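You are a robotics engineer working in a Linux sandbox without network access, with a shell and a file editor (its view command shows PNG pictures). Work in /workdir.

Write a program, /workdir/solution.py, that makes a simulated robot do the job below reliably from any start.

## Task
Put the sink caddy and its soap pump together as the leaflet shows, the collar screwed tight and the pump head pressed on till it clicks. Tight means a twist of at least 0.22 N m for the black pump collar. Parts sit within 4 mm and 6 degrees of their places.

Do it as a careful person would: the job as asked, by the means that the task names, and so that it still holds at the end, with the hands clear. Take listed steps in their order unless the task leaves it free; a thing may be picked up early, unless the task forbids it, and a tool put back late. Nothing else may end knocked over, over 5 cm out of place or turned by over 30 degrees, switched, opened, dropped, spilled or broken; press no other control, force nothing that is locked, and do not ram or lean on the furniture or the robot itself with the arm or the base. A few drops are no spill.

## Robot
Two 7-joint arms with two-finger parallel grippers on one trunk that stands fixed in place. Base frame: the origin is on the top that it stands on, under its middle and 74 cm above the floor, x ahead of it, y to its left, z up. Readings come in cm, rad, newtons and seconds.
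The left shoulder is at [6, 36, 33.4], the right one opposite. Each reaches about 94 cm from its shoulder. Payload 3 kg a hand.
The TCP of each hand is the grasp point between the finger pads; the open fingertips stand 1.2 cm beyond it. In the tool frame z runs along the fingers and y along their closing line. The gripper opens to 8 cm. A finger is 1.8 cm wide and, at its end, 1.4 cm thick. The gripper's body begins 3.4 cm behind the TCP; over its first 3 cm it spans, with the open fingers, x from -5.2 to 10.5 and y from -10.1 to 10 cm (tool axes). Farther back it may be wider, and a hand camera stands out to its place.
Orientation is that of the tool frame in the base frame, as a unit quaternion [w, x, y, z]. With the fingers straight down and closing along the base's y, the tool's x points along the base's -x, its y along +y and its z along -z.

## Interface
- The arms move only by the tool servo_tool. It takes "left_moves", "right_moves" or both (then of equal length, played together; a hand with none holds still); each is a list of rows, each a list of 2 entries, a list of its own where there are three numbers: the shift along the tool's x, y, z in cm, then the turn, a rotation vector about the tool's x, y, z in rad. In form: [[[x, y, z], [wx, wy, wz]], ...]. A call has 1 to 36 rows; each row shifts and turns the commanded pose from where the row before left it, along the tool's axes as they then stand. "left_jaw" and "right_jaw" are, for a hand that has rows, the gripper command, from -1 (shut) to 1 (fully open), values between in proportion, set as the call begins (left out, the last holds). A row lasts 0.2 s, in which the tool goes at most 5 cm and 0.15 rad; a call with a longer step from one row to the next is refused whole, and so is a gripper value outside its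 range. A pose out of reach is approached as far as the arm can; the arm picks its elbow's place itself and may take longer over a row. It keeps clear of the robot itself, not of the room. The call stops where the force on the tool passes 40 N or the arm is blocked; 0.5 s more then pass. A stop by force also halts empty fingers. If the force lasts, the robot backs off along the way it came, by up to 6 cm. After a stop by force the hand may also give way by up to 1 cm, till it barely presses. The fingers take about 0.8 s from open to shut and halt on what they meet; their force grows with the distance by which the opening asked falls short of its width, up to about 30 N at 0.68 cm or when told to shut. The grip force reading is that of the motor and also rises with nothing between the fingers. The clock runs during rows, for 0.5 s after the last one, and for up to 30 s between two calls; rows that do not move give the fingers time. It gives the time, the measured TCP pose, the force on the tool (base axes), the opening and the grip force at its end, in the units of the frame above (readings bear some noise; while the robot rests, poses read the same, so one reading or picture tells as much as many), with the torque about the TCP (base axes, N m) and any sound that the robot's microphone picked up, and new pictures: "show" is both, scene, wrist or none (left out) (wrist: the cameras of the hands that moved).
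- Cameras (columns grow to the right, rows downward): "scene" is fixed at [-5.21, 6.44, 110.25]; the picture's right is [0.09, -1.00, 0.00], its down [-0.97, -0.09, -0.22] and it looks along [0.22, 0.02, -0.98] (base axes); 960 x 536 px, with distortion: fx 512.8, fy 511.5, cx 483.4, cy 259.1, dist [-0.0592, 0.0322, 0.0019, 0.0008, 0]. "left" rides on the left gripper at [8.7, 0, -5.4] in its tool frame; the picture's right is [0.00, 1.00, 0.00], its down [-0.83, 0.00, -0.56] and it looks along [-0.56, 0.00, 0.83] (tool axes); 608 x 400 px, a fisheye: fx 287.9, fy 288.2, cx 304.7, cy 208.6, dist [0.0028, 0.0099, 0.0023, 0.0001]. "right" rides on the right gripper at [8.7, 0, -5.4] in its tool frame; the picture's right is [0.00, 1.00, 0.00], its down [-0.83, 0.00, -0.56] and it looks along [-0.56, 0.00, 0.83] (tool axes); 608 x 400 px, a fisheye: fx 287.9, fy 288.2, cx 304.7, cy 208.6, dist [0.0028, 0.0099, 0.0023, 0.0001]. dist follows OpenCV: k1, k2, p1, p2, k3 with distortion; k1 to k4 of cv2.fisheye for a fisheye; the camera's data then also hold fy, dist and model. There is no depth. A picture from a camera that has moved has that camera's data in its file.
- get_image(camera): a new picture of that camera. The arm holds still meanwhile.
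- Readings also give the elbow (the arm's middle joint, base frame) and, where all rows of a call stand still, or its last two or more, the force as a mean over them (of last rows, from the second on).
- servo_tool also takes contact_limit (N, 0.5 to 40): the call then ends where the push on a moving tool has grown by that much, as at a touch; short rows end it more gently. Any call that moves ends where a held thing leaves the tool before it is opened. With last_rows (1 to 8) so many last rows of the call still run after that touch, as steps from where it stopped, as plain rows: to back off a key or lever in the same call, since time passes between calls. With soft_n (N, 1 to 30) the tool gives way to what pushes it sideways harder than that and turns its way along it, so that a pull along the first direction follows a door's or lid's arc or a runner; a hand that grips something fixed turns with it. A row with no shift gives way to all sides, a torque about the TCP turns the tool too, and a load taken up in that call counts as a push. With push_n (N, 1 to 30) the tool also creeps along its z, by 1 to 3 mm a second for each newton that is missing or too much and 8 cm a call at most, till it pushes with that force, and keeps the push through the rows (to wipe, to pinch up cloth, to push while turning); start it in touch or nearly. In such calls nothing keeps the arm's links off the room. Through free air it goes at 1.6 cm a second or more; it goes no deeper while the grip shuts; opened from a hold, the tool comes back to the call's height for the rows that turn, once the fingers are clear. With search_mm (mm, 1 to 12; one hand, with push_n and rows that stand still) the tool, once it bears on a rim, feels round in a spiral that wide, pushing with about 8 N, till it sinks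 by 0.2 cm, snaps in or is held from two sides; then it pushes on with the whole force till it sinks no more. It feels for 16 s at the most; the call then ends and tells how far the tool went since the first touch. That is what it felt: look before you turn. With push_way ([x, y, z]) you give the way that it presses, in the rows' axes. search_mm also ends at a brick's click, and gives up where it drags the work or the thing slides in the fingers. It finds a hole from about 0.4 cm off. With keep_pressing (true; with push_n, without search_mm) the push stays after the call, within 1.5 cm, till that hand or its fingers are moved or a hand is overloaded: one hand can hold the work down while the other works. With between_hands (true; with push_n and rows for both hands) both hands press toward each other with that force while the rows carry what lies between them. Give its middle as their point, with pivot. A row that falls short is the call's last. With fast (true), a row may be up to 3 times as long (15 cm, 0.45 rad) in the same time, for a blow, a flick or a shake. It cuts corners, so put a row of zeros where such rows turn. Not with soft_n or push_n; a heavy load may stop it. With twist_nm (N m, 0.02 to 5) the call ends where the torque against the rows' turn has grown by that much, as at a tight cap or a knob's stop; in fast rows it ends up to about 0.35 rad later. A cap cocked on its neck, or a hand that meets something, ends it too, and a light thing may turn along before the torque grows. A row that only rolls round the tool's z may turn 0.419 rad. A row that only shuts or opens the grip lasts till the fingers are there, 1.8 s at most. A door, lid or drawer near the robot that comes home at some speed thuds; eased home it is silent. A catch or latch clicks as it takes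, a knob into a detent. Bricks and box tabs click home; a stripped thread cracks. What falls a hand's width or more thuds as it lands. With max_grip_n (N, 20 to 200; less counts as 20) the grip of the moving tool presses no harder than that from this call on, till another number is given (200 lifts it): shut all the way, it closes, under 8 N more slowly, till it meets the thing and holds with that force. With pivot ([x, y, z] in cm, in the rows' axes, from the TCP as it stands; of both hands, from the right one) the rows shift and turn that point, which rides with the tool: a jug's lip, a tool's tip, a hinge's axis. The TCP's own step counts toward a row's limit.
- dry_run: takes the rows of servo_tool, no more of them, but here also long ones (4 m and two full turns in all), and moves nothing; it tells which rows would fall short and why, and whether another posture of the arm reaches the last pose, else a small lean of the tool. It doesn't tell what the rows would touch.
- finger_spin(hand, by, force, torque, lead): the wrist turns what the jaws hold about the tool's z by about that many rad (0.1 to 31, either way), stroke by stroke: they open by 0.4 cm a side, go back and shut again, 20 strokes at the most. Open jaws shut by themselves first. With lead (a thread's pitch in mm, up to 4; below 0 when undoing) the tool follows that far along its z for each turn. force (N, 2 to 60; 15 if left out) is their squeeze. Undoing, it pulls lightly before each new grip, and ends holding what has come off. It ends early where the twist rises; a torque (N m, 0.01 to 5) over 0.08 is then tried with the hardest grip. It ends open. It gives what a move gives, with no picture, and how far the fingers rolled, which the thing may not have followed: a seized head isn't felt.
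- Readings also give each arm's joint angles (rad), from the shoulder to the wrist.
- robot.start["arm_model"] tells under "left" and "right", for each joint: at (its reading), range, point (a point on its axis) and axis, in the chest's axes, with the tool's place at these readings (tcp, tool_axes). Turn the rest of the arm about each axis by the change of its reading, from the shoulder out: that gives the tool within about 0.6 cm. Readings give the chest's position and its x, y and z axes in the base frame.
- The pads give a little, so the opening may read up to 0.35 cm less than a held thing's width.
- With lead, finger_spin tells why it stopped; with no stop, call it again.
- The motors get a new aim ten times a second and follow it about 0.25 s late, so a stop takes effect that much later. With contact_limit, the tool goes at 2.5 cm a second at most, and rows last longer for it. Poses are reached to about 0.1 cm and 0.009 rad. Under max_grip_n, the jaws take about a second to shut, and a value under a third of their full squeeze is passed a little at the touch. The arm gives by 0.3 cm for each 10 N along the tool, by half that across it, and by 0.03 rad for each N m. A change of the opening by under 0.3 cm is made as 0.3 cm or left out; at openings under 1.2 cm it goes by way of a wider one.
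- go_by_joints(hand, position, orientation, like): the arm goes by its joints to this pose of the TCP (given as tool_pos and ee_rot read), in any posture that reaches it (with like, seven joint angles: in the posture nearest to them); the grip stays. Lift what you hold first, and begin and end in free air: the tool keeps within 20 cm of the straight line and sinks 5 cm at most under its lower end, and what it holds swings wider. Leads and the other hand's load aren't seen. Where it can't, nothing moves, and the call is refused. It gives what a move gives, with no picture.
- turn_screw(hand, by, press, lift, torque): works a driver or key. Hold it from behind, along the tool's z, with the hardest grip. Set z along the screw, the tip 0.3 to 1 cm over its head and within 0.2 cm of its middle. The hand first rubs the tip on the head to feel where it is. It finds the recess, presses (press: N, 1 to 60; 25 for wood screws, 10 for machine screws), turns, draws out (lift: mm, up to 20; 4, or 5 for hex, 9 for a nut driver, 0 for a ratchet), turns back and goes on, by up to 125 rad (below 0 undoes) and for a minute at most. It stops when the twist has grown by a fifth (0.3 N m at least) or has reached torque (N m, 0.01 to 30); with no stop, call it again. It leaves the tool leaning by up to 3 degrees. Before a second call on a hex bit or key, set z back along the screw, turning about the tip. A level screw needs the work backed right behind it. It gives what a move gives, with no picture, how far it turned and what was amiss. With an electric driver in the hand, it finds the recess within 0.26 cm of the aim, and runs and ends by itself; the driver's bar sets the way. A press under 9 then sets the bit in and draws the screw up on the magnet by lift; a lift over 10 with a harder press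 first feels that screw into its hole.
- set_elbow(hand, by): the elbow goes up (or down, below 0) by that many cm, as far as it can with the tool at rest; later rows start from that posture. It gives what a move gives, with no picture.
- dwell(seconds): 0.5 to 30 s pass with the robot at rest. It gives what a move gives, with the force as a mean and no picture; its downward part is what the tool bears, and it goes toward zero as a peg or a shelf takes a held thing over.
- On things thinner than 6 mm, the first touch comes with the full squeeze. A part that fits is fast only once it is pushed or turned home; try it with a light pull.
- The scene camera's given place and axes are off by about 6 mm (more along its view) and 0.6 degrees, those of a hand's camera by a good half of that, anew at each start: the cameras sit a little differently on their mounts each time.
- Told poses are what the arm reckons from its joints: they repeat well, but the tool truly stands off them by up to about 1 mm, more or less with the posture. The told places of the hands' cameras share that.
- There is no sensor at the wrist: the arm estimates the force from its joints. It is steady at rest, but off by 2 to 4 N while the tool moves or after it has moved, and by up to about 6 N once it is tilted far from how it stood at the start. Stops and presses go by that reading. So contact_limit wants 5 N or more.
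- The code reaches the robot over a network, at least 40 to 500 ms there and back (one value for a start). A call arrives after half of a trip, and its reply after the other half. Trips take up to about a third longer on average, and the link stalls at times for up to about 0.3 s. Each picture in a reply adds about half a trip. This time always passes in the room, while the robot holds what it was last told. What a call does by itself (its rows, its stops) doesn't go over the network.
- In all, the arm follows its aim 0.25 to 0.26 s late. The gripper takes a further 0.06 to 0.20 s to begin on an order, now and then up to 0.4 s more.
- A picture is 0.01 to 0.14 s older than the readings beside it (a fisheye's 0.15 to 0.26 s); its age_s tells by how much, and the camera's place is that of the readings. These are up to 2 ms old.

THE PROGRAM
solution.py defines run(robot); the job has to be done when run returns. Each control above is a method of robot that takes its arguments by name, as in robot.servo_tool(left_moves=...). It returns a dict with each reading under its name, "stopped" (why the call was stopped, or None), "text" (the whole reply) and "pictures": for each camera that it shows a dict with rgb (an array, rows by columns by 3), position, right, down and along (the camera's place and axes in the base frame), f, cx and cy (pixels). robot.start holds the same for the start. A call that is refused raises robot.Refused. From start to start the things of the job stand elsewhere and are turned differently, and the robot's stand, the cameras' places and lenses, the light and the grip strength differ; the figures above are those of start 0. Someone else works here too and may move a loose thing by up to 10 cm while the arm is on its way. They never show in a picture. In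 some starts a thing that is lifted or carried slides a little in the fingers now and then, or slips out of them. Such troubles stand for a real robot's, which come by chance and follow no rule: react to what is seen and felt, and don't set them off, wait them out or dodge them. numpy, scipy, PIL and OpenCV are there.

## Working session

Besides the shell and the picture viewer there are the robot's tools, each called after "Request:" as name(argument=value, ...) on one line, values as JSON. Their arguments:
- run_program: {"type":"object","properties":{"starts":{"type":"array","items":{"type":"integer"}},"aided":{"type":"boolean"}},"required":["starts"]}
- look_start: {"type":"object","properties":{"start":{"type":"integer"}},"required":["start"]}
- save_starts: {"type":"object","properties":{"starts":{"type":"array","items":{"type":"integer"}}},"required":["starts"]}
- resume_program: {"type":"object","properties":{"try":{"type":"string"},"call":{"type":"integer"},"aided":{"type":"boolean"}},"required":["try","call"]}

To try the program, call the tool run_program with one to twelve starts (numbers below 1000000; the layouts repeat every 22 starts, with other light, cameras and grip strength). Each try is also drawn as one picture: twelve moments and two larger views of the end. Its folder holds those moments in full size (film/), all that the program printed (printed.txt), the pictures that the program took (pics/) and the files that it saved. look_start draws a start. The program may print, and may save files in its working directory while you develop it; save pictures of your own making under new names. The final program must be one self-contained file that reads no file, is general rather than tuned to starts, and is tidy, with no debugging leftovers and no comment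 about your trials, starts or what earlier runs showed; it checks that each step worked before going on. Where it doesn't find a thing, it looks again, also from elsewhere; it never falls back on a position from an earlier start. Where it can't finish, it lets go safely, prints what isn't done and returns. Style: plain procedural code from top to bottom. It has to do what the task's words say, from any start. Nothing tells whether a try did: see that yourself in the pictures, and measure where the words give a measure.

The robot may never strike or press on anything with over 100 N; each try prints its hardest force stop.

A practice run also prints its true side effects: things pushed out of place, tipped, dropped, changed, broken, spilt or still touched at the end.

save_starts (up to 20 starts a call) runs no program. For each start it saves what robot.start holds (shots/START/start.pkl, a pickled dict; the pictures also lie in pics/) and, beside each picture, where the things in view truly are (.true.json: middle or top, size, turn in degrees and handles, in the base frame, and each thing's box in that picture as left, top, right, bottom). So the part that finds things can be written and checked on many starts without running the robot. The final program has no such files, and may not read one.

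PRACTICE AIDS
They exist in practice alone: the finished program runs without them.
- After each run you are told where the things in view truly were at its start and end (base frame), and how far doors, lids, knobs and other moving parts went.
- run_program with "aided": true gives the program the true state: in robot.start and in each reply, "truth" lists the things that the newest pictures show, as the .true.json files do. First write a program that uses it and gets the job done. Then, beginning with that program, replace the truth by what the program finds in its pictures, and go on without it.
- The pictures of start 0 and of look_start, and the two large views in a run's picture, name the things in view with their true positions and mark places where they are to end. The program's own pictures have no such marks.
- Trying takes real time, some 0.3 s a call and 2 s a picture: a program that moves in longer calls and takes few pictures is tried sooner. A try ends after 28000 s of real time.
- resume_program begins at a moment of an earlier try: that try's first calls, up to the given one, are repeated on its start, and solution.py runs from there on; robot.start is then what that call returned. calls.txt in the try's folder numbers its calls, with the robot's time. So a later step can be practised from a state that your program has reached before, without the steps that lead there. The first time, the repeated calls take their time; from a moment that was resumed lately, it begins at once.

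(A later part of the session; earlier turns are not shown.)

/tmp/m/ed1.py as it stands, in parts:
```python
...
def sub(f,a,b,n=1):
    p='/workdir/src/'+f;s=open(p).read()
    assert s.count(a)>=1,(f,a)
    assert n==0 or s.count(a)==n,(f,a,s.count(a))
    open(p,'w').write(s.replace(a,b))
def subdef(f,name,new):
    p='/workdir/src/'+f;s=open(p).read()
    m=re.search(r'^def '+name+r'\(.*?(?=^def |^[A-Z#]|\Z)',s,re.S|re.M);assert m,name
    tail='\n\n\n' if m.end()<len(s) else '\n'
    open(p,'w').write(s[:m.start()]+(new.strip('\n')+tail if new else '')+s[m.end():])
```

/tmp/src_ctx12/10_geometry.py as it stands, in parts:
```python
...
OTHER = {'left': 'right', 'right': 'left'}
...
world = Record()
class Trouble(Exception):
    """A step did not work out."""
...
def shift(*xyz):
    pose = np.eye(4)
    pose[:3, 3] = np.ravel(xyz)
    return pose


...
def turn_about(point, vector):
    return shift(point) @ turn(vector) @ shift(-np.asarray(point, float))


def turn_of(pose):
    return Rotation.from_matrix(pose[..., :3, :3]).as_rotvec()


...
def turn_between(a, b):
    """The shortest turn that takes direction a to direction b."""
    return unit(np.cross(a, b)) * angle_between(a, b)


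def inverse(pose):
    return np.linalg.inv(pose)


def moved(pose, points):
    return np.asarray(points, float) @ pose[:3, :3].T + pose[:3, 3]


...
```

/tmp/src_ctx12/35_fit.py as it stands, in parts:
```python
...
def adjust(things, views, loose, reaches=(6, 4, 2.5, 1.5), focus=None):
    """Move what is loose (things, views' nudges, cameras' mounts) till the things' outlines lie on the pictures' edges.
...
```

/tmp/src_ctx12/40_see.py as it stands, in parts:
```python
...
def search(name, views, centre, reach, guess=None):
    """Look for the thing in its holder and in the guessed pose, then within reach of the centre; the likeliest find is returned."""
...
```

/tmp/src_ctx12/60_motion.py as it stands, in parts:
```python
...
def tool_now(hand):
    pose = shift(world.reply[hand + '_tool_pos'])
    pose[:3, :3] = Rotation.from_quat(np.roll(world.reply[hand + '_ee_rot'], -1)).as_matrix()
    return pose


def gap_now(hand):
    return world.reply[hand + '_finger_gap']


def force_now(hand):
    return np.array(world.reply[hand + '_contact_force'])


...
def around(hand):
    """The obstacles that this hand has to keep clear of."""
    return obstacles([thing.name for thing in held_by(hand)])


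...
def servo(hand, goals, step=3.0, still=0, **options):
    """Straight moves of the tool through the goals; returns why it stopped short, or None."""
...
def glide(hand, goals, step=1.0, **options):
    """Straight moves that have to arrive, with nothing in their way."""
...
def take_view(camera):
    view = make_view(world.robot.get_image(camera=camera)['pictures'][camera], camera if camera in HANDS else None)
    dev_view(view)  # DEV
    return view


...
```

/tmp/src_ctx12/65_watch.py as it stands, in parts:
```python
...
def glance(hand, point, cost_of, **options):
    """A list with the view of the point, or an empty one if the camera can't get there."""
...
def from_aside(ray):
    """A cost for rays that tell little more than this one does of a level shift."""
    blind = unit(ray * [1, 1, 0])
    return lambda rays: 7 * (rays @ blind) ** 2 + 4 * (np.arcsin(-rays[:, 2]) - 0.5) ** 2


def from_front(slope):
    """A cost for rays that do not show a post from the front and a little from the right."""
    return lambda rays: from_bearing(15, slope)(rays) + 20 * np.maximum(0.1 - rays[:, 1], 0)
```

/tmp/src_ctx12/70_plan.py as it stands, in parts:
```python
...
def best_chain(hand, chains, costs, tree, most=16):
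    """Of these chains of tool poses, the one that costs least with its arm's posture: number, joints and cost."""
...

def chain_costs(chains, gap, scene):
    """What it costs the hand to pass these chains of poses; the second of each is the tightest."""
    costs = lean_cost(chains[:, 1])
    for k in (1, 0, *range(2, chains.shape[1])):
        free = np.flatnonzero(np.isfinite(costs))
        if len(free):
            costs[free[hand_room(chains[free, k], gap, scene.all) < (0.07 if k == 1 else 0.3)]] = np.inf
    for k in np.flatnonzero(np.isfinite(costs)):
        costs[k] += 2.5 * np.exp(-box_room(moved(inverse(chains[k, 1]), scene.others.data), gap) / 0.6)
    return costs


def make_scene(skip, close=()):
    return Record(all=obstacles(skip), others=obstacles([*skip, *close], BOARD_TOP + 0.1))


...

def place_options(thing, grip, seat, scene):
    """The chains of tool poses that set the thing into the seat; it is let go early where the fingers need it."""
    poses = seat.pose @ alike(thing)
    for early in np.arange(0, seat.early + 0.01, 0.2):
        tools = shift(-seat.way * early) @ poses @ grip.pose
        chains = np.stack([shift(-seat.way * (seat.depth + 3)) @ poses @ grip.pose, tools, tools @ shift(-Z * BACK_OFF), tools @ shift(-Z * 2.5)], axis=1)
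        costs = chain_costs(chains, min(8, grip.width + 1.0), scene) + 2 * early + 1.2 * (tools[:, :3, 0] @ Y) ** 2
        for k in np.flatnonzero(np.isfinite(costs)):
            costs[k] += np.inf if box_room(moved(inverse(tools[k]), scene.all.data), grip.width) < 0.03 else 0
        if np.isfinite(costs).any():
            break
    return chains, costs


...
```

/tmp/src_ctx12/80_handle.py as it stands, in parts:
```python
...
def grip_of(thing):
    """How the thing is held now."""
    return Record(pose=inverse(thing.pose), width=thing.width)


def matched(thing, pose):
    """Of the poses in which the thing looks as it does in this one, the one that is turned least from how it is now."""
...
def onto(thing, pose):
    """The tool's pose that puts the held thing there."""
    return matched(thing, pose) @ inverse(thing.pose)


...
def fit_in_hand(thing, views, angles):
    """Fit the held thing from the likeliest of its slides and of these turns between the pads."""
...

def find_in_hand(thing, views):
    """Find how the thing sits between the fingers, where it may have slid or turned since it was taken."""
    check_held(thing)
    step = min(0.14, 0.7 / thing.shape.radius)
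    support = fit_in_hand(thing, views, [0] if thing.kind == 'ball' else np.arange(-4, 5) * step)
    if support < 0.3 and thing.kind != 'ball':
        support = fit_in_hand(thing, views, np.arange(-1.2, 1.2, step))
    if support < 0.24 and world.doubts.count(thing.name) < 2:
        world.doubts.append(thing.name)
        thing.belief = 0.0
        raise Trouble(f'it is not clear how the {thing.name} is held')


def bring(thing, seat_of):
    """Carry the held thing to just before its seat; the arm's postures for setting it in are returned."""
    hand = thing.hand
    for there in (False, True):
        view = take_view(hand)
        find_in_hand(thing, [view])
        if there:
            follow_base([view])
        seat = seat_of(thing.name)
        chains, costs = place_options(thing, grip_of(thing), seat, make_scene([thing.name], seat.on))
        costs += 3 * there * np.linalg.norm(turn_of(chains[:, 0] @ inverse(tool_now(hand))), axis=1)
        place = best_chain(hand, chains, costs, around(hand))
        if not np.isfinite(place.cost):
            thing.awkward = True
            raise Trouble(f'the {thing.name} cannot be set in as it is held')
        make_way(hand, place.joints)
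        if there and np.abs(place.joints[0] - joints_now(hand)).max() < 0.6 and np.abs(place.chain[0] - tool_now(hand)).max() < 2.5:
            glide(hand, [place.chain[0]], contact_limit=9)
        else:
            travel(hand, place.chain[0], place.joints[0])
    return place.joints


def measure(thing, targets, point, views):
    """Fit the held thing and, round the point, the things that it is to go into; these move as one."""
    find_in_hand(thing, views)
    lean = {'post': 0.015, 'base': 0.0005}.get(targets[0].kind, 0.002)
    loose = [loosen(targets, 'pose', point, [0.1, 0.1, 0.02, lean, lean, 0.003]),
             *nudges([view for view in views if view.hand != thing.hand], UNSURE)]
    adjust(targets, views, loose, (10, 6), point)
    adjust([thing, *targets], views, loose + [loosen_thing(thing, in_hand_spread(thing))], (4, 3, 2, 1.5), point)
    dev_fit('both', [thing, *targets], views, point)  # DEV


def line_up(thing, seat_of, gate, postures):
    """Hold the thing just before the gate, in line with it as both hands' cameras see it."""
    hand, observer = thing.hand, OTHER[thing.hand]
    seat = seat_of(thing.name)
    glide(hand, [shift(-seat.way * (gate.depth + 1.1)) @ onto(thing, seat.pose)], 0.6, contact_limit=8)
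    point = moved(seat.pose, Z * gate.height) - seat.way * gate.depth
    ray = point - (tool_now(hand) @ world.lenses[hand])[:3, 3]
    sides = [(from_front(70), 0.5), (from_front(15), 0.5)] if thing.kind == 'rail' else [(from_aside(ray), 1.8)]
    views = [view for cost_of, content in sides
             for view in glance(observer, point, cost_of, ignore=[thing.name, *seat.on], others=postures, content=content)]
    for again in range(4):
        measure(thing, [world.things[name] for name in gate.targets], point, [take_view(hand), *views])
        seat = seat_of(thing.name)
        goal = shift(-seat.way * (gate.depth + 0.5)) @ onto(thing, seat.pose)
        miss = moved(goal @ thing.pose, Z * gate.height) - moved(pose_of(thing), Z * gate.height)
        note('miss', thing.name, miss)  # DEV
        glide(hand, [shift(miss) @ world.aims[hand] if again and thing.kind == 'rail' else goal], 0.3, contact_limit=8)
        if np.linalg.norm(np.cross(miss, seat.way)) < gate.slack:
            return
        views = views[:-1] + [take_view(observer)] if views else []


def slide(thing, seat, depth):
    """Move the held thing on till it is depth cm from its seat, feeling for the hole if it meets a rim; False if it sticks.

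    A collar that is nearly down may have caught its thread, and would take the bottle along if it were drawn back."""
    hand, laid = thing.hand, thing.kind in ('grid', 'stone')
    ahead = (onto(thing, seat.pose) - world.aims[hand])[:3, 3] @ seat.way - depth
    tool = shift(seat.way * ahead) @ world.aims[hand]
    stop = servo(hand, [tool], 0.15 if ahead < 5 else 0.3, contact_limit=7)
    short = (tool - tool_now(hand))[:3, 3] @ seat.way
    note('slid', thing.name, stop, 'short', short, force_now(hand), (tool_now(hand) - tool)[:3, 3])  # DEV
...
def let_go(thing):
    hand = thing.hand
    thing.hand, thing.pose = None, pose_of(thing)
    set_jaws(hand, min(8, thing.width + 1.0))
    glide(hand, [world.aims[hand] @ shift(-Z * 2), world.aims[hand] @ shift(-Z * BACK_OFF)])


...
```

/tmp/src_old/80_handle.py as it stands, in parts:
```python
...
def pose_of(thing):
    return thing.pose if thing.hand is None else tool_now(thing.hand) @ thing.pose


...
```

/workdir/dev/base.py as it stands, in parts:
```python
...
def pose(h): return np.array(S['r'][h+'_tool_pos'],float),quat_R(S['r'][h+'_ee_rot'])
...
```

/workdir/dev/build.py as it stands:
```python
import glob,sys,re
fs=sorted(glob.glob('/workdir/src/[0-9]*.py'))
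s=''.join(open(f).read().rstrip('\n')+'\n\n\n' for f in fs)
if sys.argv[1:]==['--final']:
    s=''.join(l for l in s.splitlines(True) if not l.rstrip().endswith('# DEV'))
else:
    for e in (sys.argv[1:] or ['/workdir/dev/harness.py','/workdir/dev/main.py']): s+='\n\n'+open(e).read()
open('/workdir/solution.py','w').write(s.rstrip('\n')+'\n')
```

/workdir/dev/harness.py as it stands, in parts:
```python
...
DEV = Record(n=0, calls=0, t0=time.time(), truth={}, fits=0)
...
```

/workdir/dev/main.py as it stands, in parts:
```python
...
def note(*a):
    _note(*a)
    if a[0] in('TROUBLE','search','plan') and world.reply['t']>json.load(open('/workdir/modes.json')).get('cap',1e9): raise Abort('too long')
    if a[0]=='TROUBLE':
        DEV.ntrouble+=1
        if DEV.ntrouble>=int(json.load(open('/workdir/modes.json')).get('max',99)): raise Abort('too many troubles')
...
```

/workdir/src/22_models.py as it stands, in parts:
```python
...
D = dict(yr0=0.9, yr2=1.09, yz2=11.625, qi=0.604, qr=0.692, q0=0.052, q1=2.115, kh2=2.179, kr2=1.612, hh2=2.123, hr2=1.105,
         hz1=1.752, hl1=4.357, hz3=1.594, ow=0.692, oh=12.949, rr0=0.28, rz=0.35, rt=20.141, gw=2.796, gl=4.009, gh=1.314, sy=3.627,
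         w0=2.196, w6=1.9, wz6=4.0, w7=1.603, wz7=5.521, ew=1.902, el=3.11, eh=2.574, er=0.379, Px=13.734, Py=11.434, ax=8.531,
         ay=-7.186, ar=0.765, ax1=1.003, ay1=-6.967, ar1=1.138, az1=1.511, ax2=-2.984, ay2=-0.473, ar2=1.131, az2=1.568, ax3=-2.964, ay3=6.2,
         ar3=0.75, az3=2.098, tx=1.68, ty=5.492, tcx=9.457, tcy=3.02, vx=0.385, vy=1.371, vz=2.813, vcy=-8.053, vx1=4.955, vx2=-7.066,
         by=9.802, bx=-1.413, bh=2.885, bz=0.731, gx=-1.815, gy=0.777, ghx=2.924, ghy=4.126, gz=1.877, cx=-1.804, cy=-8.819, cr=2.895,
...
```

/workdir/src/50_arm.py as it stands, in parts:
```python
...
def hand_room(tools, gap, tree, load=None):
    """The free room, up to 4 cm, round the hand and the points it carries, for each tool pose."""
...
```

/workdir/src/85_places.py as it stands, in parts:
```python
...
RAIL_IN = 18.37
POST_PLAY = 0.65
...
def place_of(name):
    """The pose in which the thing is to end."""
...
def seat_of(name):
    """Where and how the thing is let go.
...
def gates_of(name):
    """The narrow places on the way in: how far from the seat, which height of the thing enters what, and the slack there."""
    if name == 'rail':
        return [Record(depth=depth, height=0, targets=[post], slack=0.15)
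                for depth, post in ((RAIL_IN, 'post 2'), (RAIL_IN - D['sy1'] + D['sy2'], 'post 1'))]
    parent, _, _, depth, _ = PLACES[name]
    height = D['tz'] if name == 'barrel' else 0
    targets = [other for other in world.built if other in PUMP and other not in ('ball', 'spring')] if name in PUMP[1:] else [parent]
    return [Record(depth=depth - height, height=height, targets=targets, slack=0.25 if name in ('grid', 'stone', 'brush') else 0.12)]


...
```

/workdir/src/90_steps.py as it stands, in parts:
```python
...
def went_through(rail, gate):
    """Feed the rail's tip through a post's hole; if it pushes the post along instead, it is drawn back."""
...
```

```bash
cd /workdir; cat src/60_motion.py; grep -n "^def " src/10_geometry.py src/20_shapes.py src/35_fit.py src/40_see.py src/65_watch.py src/75_stock.py src/50_arm.py
```

```text
# ---------------------------------------------------------------- moving

def joints_now(hand):
    return np.array(world.reply[hand + '_joint angles'])


def tool_now(hand):
    pose = shift(world.reply[hand + '_tool_pos'])
    pose[:3, :3] = Rotation.from_quat(np.roll(world.reply[hand + '_ee_rot'], -1)).as_matrix()
    return pose


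def gap_now(hand):
    return world.reply[hand + '_finger_gap']


def force_now(hand):
    return np.array(world.reply[hand + '_contact_force'])


def held_by(hand):
    return [thing for thing in world.things.values() if thing.hand == hand]


def load_of(hand):
    """Points, in the tool's axes, on what the hand holds."""
    return next((moved(thing.pose, thing.rough.cloud[::3]) for thing in held_by(hand)), None)


def around(hand):
    """The obstacles that this hand has to keep clear of."""
    return obstacles([thing.name for thing in held_by(hand)])


def take_in(reply):
    world.reply = reply
    world.heard += str(reply.get('heard') or '')


def row_between(a, b):
    step = inverse(a) @ b
    return [step[:3, 3].tolist(), turn_of(step).tolist()]


def servo(hand, goals, step=3.0, still=0, **options):
    """Straight moves of the tool through the goals; returns why it stopped short, or None."""
    poses = [world.aims[hand]]
    for goal in goals:
        start = poses[-1]
        count = pieces(max(np.linalg.norm(goal[:3, 3] - start[:3, 3]) / step,
                           np.linalg.norm(turn_of(inverse(start) @ goal)) / 0.12), 1)
        poses += [blend(start, goal, (k + 1) / count) for k in range(count)]
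    poses += poses[-1:] * still
    if 'jaw' in options:
        options[hand + '_jaw'] = options.pop('jaw')
    for first in range(0, len(poses) - 1, 36):
        part = poses[first:first + 37]
        rows = [row_between(a, b) for a, b in zip(part, part[1:])]
        try:
            take_in(world.robot.servo_tool(**{hand + '_moves': rows}, **options))
        except world.robot.Refused as refusal:
            raise Trouble(f'the {hand} arm refused a move ({refusal})')
        guided = 'push_n' in options or 'soft_n' in options
        world.aims[hand] = tool_now(hand) if world.reply['stopped'] or guided else part[-1]
        if world.reply['stopped']:
            return world.reply['stopped']
    return None


def glide(hand, goals, step=1.0, **options):
    """Straight moves that have to arrive, with nothing in their way."""
    stop = servo(hand, goals, step, **options)
    for last in (False, True):
        miss = inverse(tool_now(hand)) @ goals[-1]
        if not stop and np.linalg.norm(miss[:3, 3]) < 0.3 and np.linalg.norm(turn_of(miss)) < 0.04:
            return
        world.aims[hand] = tool_now(hand)
        note('glide missed', hand, stop, miss[:3, 3], turn_of(miss), joints_now(hand), dev_text())  # DEV
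        if stop or last:
            world.troubles.append((hand, goals[-1]))
            raise Trouble(f"the {hand} hand did not arrive ({stop or 'out of reach'})")
        stop = servo(hand, goals[-1:], step, **options)


def joint_line(a, b):
    return np.linspace(a, b, pieces(np.abs(b - a).max(), 0.05) + 1)


def route_room(hand, a, b, tree):
    """The least room along the joints' straight way from a to b, beyond what is asked for there."""
    line = joint_line(a, b)
    room = arm_room(hand, line, tree)
    if room.min() < min(0, room[0] - 0.3):
        return -1.0
    tools = tool_poses(hand, line)
    room = hand_room(tools, gap_now(hand), tree, load_of(hand))
    if held_by(hand):
        others = ball_places(OTHER[hand], joints_now(OTHER[hand]))[0]
        apart = [(cdist(moved(tool, load_of(hand)[::4]), others) - world.arms[OTHER[hand]].radius).min() for tool in tools]
        room = np.minimum(room, apart)
    gone = np.linalg.norm(tools[:, :3, 3] - tools[0, :3, 3], axis=1) + 10 * np.abs(line - a).max(axis=1)
    left = np.linalg.norm(tools[:, :3, 3] - tools[-1, :3, 3], axis=1) + 10 * np.abs(line - b).max(axis=1)
    asked = np.minimum(2.5, np.minimum(room[0] - 0.25 + 0.1 * gone, room[-1] - 0.25 + 0.1 * left))
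    return (room - asked).min()


def free_postures(hand, joints, tree, room):
    """Those of the postures that leave this much room round the hand."""
    if len(joints) == 0:
        return []
    free = hand_room(tool_poses(hand, joints), gap_now(hand), tree, load_of(hand)) > room
    return list(np.asarray(joints)[free & (arm_room(hand, joints, tree) > room / 3)])


def find_route(hand, goal, tree):
    """Postures that lead from where the arm is to the goal through free air (None: no way was found)."""
    start = joints_now(hand)
    if route_room(hand, start, goal, tree) >= 0:
        return [goal]
    arm, nodes = world.arms[hand], [start, goal, *free_postures(hand, world.trails[hand][-8:], tree, 1)]
    for joints in (start, (start + goal) / 2, goal):
        tool = tool_poses(hand, joints)[0]
        outward = unit((tool[:3, 3] - arm.point[0]) * [1, 1, 0])
        lifted = [shift(Z * up + outward * out) @ tool for up, out in ((5, 0), (12, 0), (22, 0), (12, 10), (12, -10), (22, 16))]
        found, reached = solve_joints(hand, np.array(lifted), joints, 25)
        nodes += free_postures(hand, found[reached], tree, 2)
    tried = {(0, 1): False}
    for spreads in ((0.25, 0.5), (0.15, 0.4, 0.8), (0.3, 0.6, 1.0)):
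        for spread in spreads:
            part = np.clip(world.random.uniform(-0.3, 1.3, (36, 1)), 0, 1)
            extra = start * part + goal * (1 - part) + world.random.normal(0, spread, (36, 7))
            extra = np.clip(extra - np.array([0, 1, 0, 1, 0, 0, 0]) * min(spread, 0.4), arm.low + 0.1, arm.high - 0.1)
            nodes += free_postures(hand, extra, tree, 3)
        length = cdist(nodes, nodes) ** 1.2 + 0.5
        for (i, j), free in tried.items():
            length[i, j] = length[i, j] * 0.7 if free else np.inf
        for _ in range(150):
            before = dijkstra(length, indices=0, return_predecessors=True)[1]
            if before[1] < 0:
                break
            way = [1]
            while way[0] != 0:
                way.insert(0, before[way[0]])
            for i, j in zip(way, way[1:]):
                if (i, j) not in tried:
                    tried[i, j] = route_room(hand, nodes[i], nodes[j], tree) >= 0
                    length[i, j] = length[i, j] * 0.7 if tried[i, j] else np.inf
                if not tried[i, j]:
                    break
            else:
                return [nodes[k] for k in way[1:]]
    return None


def go_straight(hand, joints, goal):
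    """Go by the joints to the goal; False if the robot refuses to."""
    try:
        take_in(world.robot.go_by_joints(hand=hand, position=goal[:3, 3].tolist(), like=joints.tolist(),
                                         orientation=np.roll(Rotation.from_matrix(goal[:3, :3]).as_quat(), 1).tolist()))
    except world.robot.Refused:
        return False
    world.aims[hand] = tool_now(hand) if world.reply['stopped'] else goal
    return True


def go_leg(hand, joints, goal=None, splits=6):
    """One straight move of the joints: in halves where the tool would swing wide or the move is refused, the shortest by rows."""
    start = joints_now(hand)
    tools = tool_poses(hand, joint_line(start, joints))
    places, goal = tools[:, :3, 3], tools[-1] if goal is None else goal
    straight = np.linspace(places[0], places[-1], len(places))
    wide = np.linalg.norm(places - straight, axis=1).max() > 14 or places[:, 2].min() < straight[:, 2].min() - 3.5
    world.trails[hand].append(start)
    if wide or not go_straight(hand, joints, goal):
        if len(tools) <= 4 or splits == 0:
            servo(hand, [goal], contact_limit=9)
        else:
            go_leg(hand, (start + joints) / 2, None, splits - 1)
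            if route_room(hand, joints_now(hand), joints, around(hand)) < -1:
                raise Trouble(f'the {hand} arm has left its way')
            go_leg(hand, joints, goal, splits - 1)
    if world.reply['stopped']:
        raise Trouble(f"the {hand} arm was stopped ({world.reply['stopped']})")


def travel(hand, goal, joints, first=True):
    """Take the tool through free air to the goal, which the arm reaches with these joint angles."""
    legs = find_route(hand, joints, around(hand))
    if legs is None and first and not world.parked[OTHER[hand]] and not held_by(OTHER[hand]):
        park(OTHER[hand], False)
        legs = find_route(hand, joints, around(hand))
    world.troubles.append((hand, goal))
    if legs is None:
        raise Trouble(f'no free way for the {hand} arm')
    world.parked[hand] = False
    for leg in legs[:-1]:
        go_leg(hand, leg)
    go_leg(hand, joints, goal)
    if np.linalg.norm((tool_now(hand) - goal)[:3, 3]) > 0.3:
        world.aims[hand] = tool_now(hand)
        glide(hand, [goal])
    world.troubles.pop()


def park(hand, first=True):
    if not world.parked[hand]:
        rest = world.arms[hand].rest
        travel(hand, tool_poses(hand, rest)[0], rest, first)
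        world.parked[hand] = True


def make_way(hand, joints):
    """Park the other arm if it is near any of these postures."""
    if not held_by(OTHER[hand]) and arms_apart(hand, ball_places(hand, joints), joints_now(OTHER[hand])).min() < 2:
        park(OTHER[hand])


def set_jaws(hand, gap, **options):
    if gap == 0 or abs(gap_now(hand) - gap) > 0.25:
        servo(hand, [], still=1, jaw=float(np.clip(gap / 4 - 1, -1, 1)), **options)


def take_view(camera):
    view = make_view(world.robot.get_image(camera=camera)['pictures'][camera], camera if camera in HANDS else None)
    dev_view(view)  # DEV
    return view


def wake(robot):
    world.robot, world.reply, world.things, world.random = robot, robot.start, {}, np.random.default_rng(1)
    world.arms = {hand: make_arm(hand, robot.start) for hand in HANDS}
    world.aims = {hand: tool_now(hand) for hand in HANDS}
    world.lenses = {hand: inverse(tool_now(hand)) @ told_camera(robot.start['pictures'][hand]) for hand in HANDS}
    world.mounts = {hand: np.eye(4) for hand in HANDS}
    world.whites = {camera: [] for camera in (None, *HANDS)}
    world.samples = {hand: variant(make_view(robot.start['pictures'][hand], hand), slopes=None) for hand in HANDS}
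    world.parked, world.trails, world.heard = {hand: False for hand in HANDS}, {hand: [] for hand in HANDS}, ''
    world.troubles, world.doubts, world.decoys, world.built = [], [], [], []
    world.origin, world.floor, world.lowest = np.array([28.0, -5.0, 0.0]), 26.0, 26.0


src/10_geometry.py:26:def unit(v):
src/10_geometry.py:30:def shift(*xyz):
src/10_geometry.py:36:def turn(vector):
src/10_geometry.py:42:def turn_about(point, vector):
src/10_geometry.py:46:def turn_of(pose):
src/10_geometry.py:50:def angle_between(a, b):
src/10_geometry.py:54:def turn_between(a, b):
src/10_geometry.py:59:def inverse(pose):
src/10_geometry.py:63:def moved(pose, points):
src/10_geometry.py:67:def blend(a, b, part):
src/10_geometry.py:73:def fingers_down(yaw=0.0, pitch=0.0):
src/20_shapes.py:3:def pieces(length, step):
src/20_shapes.py:7:def skin(rings, colour, step, closed=True):
src/20_shapes.py:34:def lathe(profile, colour, step, at=np.eye(4)):
src/20_shapes.py:42:def prism(levels, colour, step, at=np.eye(4)):
src/20_shapes.py:52:def block(x, y, low, high, colour, step, at=np.eye(4)):
src/20_shapes.py:56:def pebble(x, y, high, radius, colour, step):
src/20_shapes.py:63:def lid(x, y, z, holes, colour, step):
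src/20_shapes.py:73:def joined(*parts):
src/35_fit.py:6:def parent_pose(thing, view):
src/35_fit.py:12:def behind_triangles(points, eye, triangles):
src/35_fit.py:20:def behind_robot(points, eye, view):
src/35_fit.py:41:def in_sight(points, view, things):
src/35_fit.py:56:def with_neighbours(things):
src/35_fit.py:61:def outline(thing, view, things):
src/35_fit.py:73:def edge_strength(view, spots, normals):
src/35_fit.py:81:def find_edges(thing, view, samples, reach):
src/35_fit.py:100:def loosen(owners, key, pivot, spread):
src/35_fit.py:105:def loosen_thing(thing, spread):
src/35_fit.py:109:def edge_rates(thing, view, found, loose):
src/35_fit.py:126:def adjust(things, views, loose, reaches=(6, 4, 2.5, 1.5), focus=None):
src/35_fit.py:161:def edge_support(thing, views, things=()):
src/40_see.py:28:def ways_to_rest(thing):
src/40_see.py:32:def ground(points):
src/40_see.py:43:def on_table(points):
src/40_see.py:51:def square(reach, step):
src/40_see.py:57:def settle(thing, pose):
src/40_see.py:70:def rests_near(thing, pose, reach):
src/40_see.py:81:def rest_poses(thing, spot):
src/40_see.py:95:def known_pixels(view, but):
src/40_see.py:111:def hints(thing, views, centre, reach):
src/40_see.py:138:def painted(thing, view, blockers):
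src/40_see.py:149:def colour_share(thing, views, offsets, blockers):
src/40_see.py:161:def stroke_share(thing, views, offsets, blockers):
src/40_see.py:175:def prepare(thing, views):
src/40_see.py:183:def belief(thing, views):
src/40_see.py:189:def find_hole(post, views, lead=0):
src/40_see.py:198:def fit_resting(thing, views, reaches):
src/40_see.py:217:def overlaps(thing):
src/40_see.py:224:def best_views(views, spot, count):
src/40_see.py:238:def match_at(thing, views, ways, offsets):
src/40_see.py:263:def perches(kind):
src/40_see.py:272:def search(name, views, centre, reach, guess=None):
src/65_watch.py:3:def imagined_view(hand, tool, joints):
src/65_watch.py:10:def share_seen(view, point, things):
src/65_watch.py:16:def watch(hand, point, cost_of, distances=(17, 21, 26, 32), ignore=(), others=None, content=1.8):
src/65_watch.py:58:def glance(hand, point, cost_of, **options):
src/65_watch.py:71:def from_bearing(bearing, slope):
src/65_watch.py:77:def from_afresh(views, point):
src/65_watch.py:83:def from_aside(ray):
src/65_watch.py:89:def from_front(slope):
src/75_stock.py:14:def hands_for(spot):
src/75_stock.py:18:def nudges(views, spread):
src/75_stock.py:22:def rise(height):
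src/75_stock.py:32:def survey():
src/75_stock.py:43:def look_round(name, spot, distances, count):
src/75_stock.py:55:def look_closely(thing):
src/75_stock.py:62:def hunt(lost):
src/75_stock.py:81:def find(name):
src/75_stock.py:92:def find_base():
src/75_stock.py:106:def find_plates(views):
src/75_stock.py:125:def take_stock():
src/75_stock.py:151:def check_stock(but):
src/75_stock.py:164:def follow_base(views):
src/50_arm.py:3:def make_arm(hand, reply):
src/50_arm.py:32:def link_poses(hand, joints):
src/50_arm.py:45:def tool_poses(hand, joints):
src/50_arm.py:49:def ball_places(hand, joints):
src/50_arm.py:55:def solve_joints(hand, goals, seeds, rounds=60, ease=0.0):
src/50_arm.py:78:def hand_boxes(gap):
src/50_arm.py:91:def box_corners(middles, halves):
src/50_arm.py:96:def obstacles(skip=(), above=-1.0):
src/50_arm.py:103:def wall_room(points):
src/50_arm.py:111:def foot_room(tools):
src/50_arm.py:119:def box_room(points, gap):
src/50_arm.py:131:def hand_room(tools, gap, tree, load=None):
src/50_arm.py:147:def arms_apart(hand, balls, others):
src/50_arm.py:155:def arm_room(hand, joints, tree, others=None):
src/50_arm.py:171:def posture_cost(hand, joints):
src/50_arm.py:184:def postures(hand, chains, tree, others=None):
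```

```bash
cd /workdir; python - <<'E'
import re
s=open('src/40_see.py').read()+open('src/20_shapes.py').read()+open('src/22_models.py').read()+open('src/75_stock.py').read()
for n in ('settle','ways_to_rest'):
    m=re.search(r'^def '+n+r'\(.*?(?=^def |^[A-Z#]|\Z)',s,re.S|re.M);print(m.group(0))
E
grep -n "RESTS" -A8 src/*.py | head -40; cat /tmp/m/r.py
```

```text
def settle(thing, pose):
    """The pose in which the thing comes to rest when it is set down like this."""
    for reach in (0.36, 0.08, 0.015, 0.003):
        points = moved(pose, thing.shape.cloud)
        foot = np.append(moved(pose, thing.shape.weight)[:2], points[:, 2].min())
        points = points[points[:, 2] < foot[2] + 1.5]
        slopes = square(reach, reach / 4)
        lifts = (ground(points) - points[:, 2] - slopes @ (points - foot).T).max(axis=1)
        best = (lifts + 0.02 * np.linalg.norm(slopes, axis=1)).argmin()
        pose = shift(Z * lifts[best]) @ turn_about(foot, np.cross(slopes[best], Z)) @ pose
    return pose



def ways_to_rest(thing):
    return [(turn(Y * tip * DEG) @ turn(Z * roll * DEG), count) for tip, roll, count in LOOKS[thing.kind][2]]



# every rest of every thing at two spots: direct plan? spare plan? set_aside?
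__name__='x'
exec(open('/workdir/dev/plans.py').read())
class Done(Exception): pass
def pick(thing,plan): raise Done('%s %.1f w%.1f'%(plan.hand,plan.cost,plan.grip.width))
N=[]
def note(*a): N[:]=[a]
rng=np.random.default_rng(int(sys.argv[1]))
for n in sys.argv[2:]:
    n=n.replace('_',' ')
    T=layout(2)
    for m in ORDER[:ORDER.index(n)]: T[m].pose=place_of(m);world.built.append(m)
    for m in ORDER[ORDER.index(n)+1:]: T[m].pose=shift(100,0,0)@T[m].pose
    t=T[n];t.belief=1
    for k,(lying,count) in enumerate(ways_to_rest(t)):
        if k==0 and LOOKS[t.kind][2][0][0]==0: continue
        for rep in range(2):
            spot=world.origin+[rng.uniform(-8,4),(1 if n in PUMP else -1)*rng.uniform(24,36),0]
            t.pose=settle(t,shift(spot)@turn(Z*rng.uniform(0,6.28))@lying@shift(-t.shape.weight));t0=time.time()
            p=plan_move(t,seat_of(n),setting_hands(n));r=p and '%s %.1f'%(p.hand,p.cost)
            if not p:
                try: r='aside: %s'%set_aside(t)
                except Done as e: r='aside %s to z%s'%(e,N[0][3].round(1))
                if 'False' in r:
                    p=plan_move(t,seat_of(n),setting_hands(n),spare=True);r+=' spare: %s'%(p and '%s %.1f w%.1f'%(p.hand,p.cost,p.grip.width))
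            print(n,LOOKS[t.kind][2][k][:2],middle_of(t).round(0),t.pose[:2,2].round(1),r,'%.0fs'%(time.time()-t0),flush=True)
```

```bash
cd /workdir; cp -r src /tmp/src_ctx13; python - <<'E'
exec(open('/tmp/m/ed1.py').read())
# 1
sub('70_plan.py','def chain_costs(chains, gap, scene):\n    """What it costs the hand to pass these chains of poses; the second of each is the tightest."""',
 'def chain_costs(chains, gap, scene, graze=0.0):\n    """What it costs the hand to pass these chains of poses; the second of each is the tightest, and may come closer by graze."""')
sub('70_plan.py','< (0.07 if k == 1 else 0.3)]]','< (0.07 - graze if k == 1 else 0.3 - graze)]]')
sub('70_plan.py','def place_options(thing, grip, seat, scene):','def place_options(thing, grip, seat, scene, graze=0.0):')
sub('70_plan.py','min(8, grip.width + 1.0), scene) + 2 * early','min(8, grip.width + 1.0), scene, graze) + 2 * early')
sub('70_plan.py','grip.width) < 0.03 else 0','grip.width) < 0.03 - graze else 0')
sub('70_plan.py','< (0.07 - graze if k == 1 else 0.3 - graze)]]','< (0.07 if k == 1 else 0.3) - graze]]')
sub('70_plan.py','the second of each is the tightest, and may come closer by graze."""','the second of each is the tightest. Graze lessens the room asked for."""')
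sub('80_handle.py','''        chains, costs = place_options(thing, grip_of(thing), seat, make_scene([thing.name], seat.on))
        costs += 3 * there * np.linalg.norm(turn_of(chains[:, 0] @ inverse(tool_now(hand))), axis=1)
        place = best_chain(hand, chains, costs, around(hand))
        if not np.isfinite(place.cost):
''','''        for graze in (0, 0.17):
            chains, costs = place_options(thing, grip_of(thing), seat, make_scene([thing.name], seat.on), graze)
            costs += 3 * there * np.linalg.norm(turn_of(chains[:, 0] @ inverse(tool_now(hand))), axis=1)
            place = best_chain(hand, chains, costs, around(hand), 48)
            if np.isfinite(place.cost):
                break
        else:
''')
# 2
sub('85_places.py','''    """The narrow places on the way in: how far from the seat, which height of the thing enters what, and the slack there."""
    if name == 'rail':
        return [Record(depth=depth, height=0, targets=[post], slack=0.15)
                for depth, post in ((RAIL_IN, 'post 2'), (RAIL_IN - D['sy1'] + D['sy2'], 'post 1'))]''',
'''    """The narrow places on the way in: how far from the seat, which height of the thing enters what, the slack there, and
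    the post that the thing has passed through by then."""
    if name == 'rail':
        return [Record(depth=RAIL_IN, height=0, targets=['post 2'], slack=0.15, passed=None),
                Record(depth=RAIL_IN - D['sy1'] + D['sy2'], height=0, targets=['post 1'], slack=0.15, passed='post 2')]''')
sub('85_places.py',"targets=targets, slack=0.25 if name in ('grid', 'stone', 'brush') else 0.12)]","targets=targets, slack=0.25 if name in ('grid', 'stone', 'brush') else 0.12, passed=None)]")
subdef('80_handle.py','line_up','''
def line_up(thing, seat_of, gate, postures):
    """Hold the thing just before the gate, in line with it as both hands' cameras see it.

    A rail that is through one post would bind there if it were pressed down or aside; so it is held high, and aimed by
    turning it about that post's hole."""
    hand, observer = thing.hand, OTHER[thing.hand]
    seat = seat_of(thing.name)
    glide(hand, [shift(Z * 0.12 * bool(gate.passed) - seat.way * (gate.depth + 1.1)) @ onto(thing, seat.pose)], 0.6, contact_limit=8)
    point = moved(seat.pose, Z * gate.height) - seat.way * gate.depth
    ray = point - (tool_now(hand) @ world.lenses[hand])[:3, 3]
    sides = [(from_front(70), 0.5), (from_front(15), 0.5)] if thing.kind == 'rail' else [(from_aside(ray), 1.8)]
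    views = [view for cost_of, content in sides
             for view in glance(observer, point, cost_of, ignore=[thing.name, *seat.on], others=postures, content=content)]
    for again in range(4):
        measure(thing, [world.things[name] for name in gate.targets], point, [take_view(hand), *views])
        seat = seat_of(thing.name)
        goal = shift(-seat.way * (gate.depth + 0.5)) @ onto(thing, seat.pose)
        tip = moved(pose_of(thing), Z * gate.height)
        miss = moved(goal @ thing.pose, Z * gate.height) - tip
        note('miss', thing.name, miss)  # DEV
        if gate.passed:
            hole, ahead = moved(world.things[gate.passed].pose, Z * D['oz']), seat.way * (miss @ seat.way)
            goal = shift(ahead) @ turn_about(hole, turn_between(tip - hole, tip + miss - ahead - hole)) @ world.aims[hand]
        elif again and thing.kind == 'rail':
            goal = shift(miss) @ world.aims[hand]
        glide(hand, [goal], 0.3, contact_limit=8)
        if np.linalg.norm(np.cross(miss, seat.way)) < gate.slack:
            return
        views = views[:-1] + [take_view(observer)] if views else []
''')
# 3
sub('80_handle.py','''    find_in_hand(thing, views)
    lean = {''','''    lean = {''')
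sub('80_handle.py','''    adjust(targets, views, loose, (10, 6), point)
''','''    adjust(targets, views, loose, (10, 6), point)
    find_in_hand(thing, views)
''')
sub('80_handle.py','''    step = min(0.14, 0.7 / thing.shape.radius)
    support = fit_in_hand(thing, views, [0] if thing.kind == 'ball' else np.arange(-4, 5) * step)
''','''    step = min(0.14, 0.6 / np.linalg.norm(moved(thing.taken, thing.rough.cloud), axis=1).max())
    support = fit_in_hand(thing, views, [0] if thing.kind == 'ball' else np.arange(-6, 7) * step)
''')
# 4
subdef('90_steps.py','set_in','''
def pass_gate(thing, gate, postures):
    """Line the held thing up and move it through the gate; it is let go early where the fingers need it."""
    hand, name = thing.hand, thing.name
    for _ in range(3):
        line_up(thing, seat_of, gate, postures)
        seat = seat_of(name)
        earlies = np.arange(0, seat.early + 0.01, 0.1)
        tools = [shift(-seat.way * early) @ onto(thing, seat.pose) for early in earlies]
        room = np.min([hand_room(tools, gap, around(hand)) for gap in (thing.width, min(8, thing.width + 1))], axis=0)
        early = earlies[np.argmax(np.minimum(room, 0.08))]
        world.heard = ''
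        if went_through(thing, gate) if name == 'rail' else slide(thing, seat, 0.8 if name == 'head' else early):
            return
    thing.awkward = name in world.doubts
    world.doubts.append(name)
    raise Trouble(f'the {name} does not go in')


def withdraw(thing):
    """Draw a thing that is still held straight back, till it is clear of what it was going into."""
    hand, seat = thing.hand, seat_of(thing.name)
    far = seat.depth + 2 - (seat.pose - pose_of(thing))[:3, 3] @ seat.way
    if far > 0 and gap_now(hand) > thing.width - 0.6:
        servo(hand, [shift(Z * 0.1 - seat.way * far) @ world.aims[hand]], 0.5)


def set_in(thing):
    """Take the held thing to its seat and let it go there."""
    hand, name = thing.hand, thing.name
    postures = bring(thing, seat_of)
    try:
        for gate in gates_of(name):
            pass_gate(thing, gate, postures)
    except Trouble:
        withdraw(thing)
        raise
    seat = seat_of(name)
    if name == 'rail':
        for depth in (-POST_PLAY, -0.15):
            slide(thing, seat, depth)
        for post in seat.on:
            world.things[post].pose = matched(world.things[post], place_of(post))
    if name == 'head':
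        servo(hand, [shift(-Z * 0.55) @ onto(thing, seat.pose)], 0.08, contact_limit=22)
        note('pressed', world.reply['stopped'], force_now(hand), world.heard, pose_of(thing)[:3, 3] - seat.pose[:3, 3])  # DEV
        servo(hand, [onto(thing, seat.pose) if 'snap' in world.heard else tool_now(hand)], 0.2)
    let_go(thing)
''')
sub('90_steps.py',"far = seat.depth + 2 - (seat.pose - pose_of(thing))[:3, 3] @ seat.way","far = seat.depth + 2 - (matched(thing, seat.pose) - pose_of(thing))[:3, 3] @ seat.way")
E
sed -n 1,27p src/40_see.py; sed -n 50,58p src/10_geometry.py; cat dev/main.py; ls resume.txt; cat modes.json
```

```text
# ---------------------------------------------------------------- finding things

SURE = 0.45
BOARDS = ('pump board', 'caddy board')
FURNITURE = ('base', *BOARDS, 'leaflet')
LEVELS = {**{name: [(0, 0, D['Px'], D['Py'], BOARD_TOP)] for name in BOARDS},
          'base': [(0, 0, D['Bx'], D['By'], BASE_TOP), (D['bx'], D['by'], D['bh'], D['bh'], 0.63),
                   (D['gx'], D['gy'], D['ghx'], D['ghy'], D['gz']), (D['cx'], D['cy'], 2.6, 2.6, 1.1)]}
# For each kind: the colour that gives it away, the height at which that shows, and the ways in which it can rest
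# (how it is tipped, how it is rolled before that, and how many times it looks the same in a turn on the table).
LOOKS = {
    'base': ('green', 2.4, []), 'pump board': ('blue', 0.8, []), 'caddy board': ('blue', 0.8, []),
    'bottle': ('pale', 5, [(0, 0, 4), (90, 0, 1)]),
    'barrel': ('pale', 1.2, [(88, 0, 1)]),
    'ball': ('glint', 1.0, [(0, 0, 0)]),
    'spring': ('gold', 1.0, [(0, 0, 0), (90, 0, 2)]),
    'plunger': ('red', 0.6, [(0, 0, 0), (94, 0, 1)]),
    'collar': ('black', 1.8, [(0, 0, 0), (180, 0, 0), (90, 0, 1)]),
    'head': ('steel', 1.7, [(0, 0, 1), (180, 0, 1), *[(90, roll, 1) for roll in (103, -103, 0, 50, -50)]]),
    'post': ('wood', 1.0, [(90, 0, 2)]),
    'rail': ('steel', 0.7, [(89, 0, 1)]),
    'cup': ('orange', 2.5, [(0, 0, 0), (180, 0, 0), (90, 0, 1)]),
    'grid': ('wood', 1.2, [(0, 0, 2), (180, 0, 2)]),
    'brush': ('wood', 3.5, [(0, 0, 0), (93, 0, 1)]),
    'stone': ('stone', 2.0, [(0, 0, 2), (90, 0, 2)])}


def angle_between(a, b):
    return np.arccos(np.clip(np.sum(unit(a) * unit(b), axis=-1), -1, 1))


def turn_between(a, b):
    """The shortest turn that takes direction a to direction b."""
    return unit(np.cross(a, b)) * angle_between(a, b)


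_run,_take_stock,_wake,_install=run,take_stock,wake,install
try: MODE=json.load(open('/workdir/modes.json')).get(os.getcwd().split('start')[-1].split('_')[0],'')
except Exception: MODE=''
def wake(robot):
    DEV.resumed=dev_resume(robot)
    if not DEV.resumed:
        _wake(robot);DEV.truth=truth_list(robot.start.get('truth') or [])
def take_stock():
    if not DEV.resumed: _take_stock()
class Abort(Exception): pass
_note=note
DEV.ntrouble=0
def note(*a):
    _note(*a)
    if a[0] in('TROUBLE','search','plan') and world.reply['t']>json.load(open('/workdir/modes.json')).get('cap',1e9): raise Abort('too long')
    if a[0]=='TROUBLE':
        DEV.ntrouble+=1
        if DEV.ntrouble>=int(json.load(open('/workdir/modes.json')).get('max',99)): raise Abort('too many troubles')
if MODE in('pump','caddy'): ORDER=PUMP if MODE=='pump' else CADDY
elif MODE: ORDER=tuple(MODE.split(','))
def run(robot):
    try:
        _run(Spy(robot))
    except Exception: _note(traceback.format_exc());print(traceback.format_exc()[-300:])
    import resource;note('END cpu %.0f rss %.0f'%(time.process_time(),resource.getrusage(0).ru_maxrss/1e3));print('t %.0f cpu %.0f calls %d'%(world.reply['t'],time.process_time(),DEV.calls))
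{"max":6,"cap":1800}ls: cannot access 'resume.txt': No such file or directory
```

```bash
cd /workdir; python dev/build.py && python -c "
import ast;ast.parse(open('solution.py').read())"; echo '{"max":8,"cap":2200}' > modes.json; df -h /workdir | tail -1; du -sh runs
```

```text
/dev/vda        252G   13G   69G  16% /
12G	runs
```

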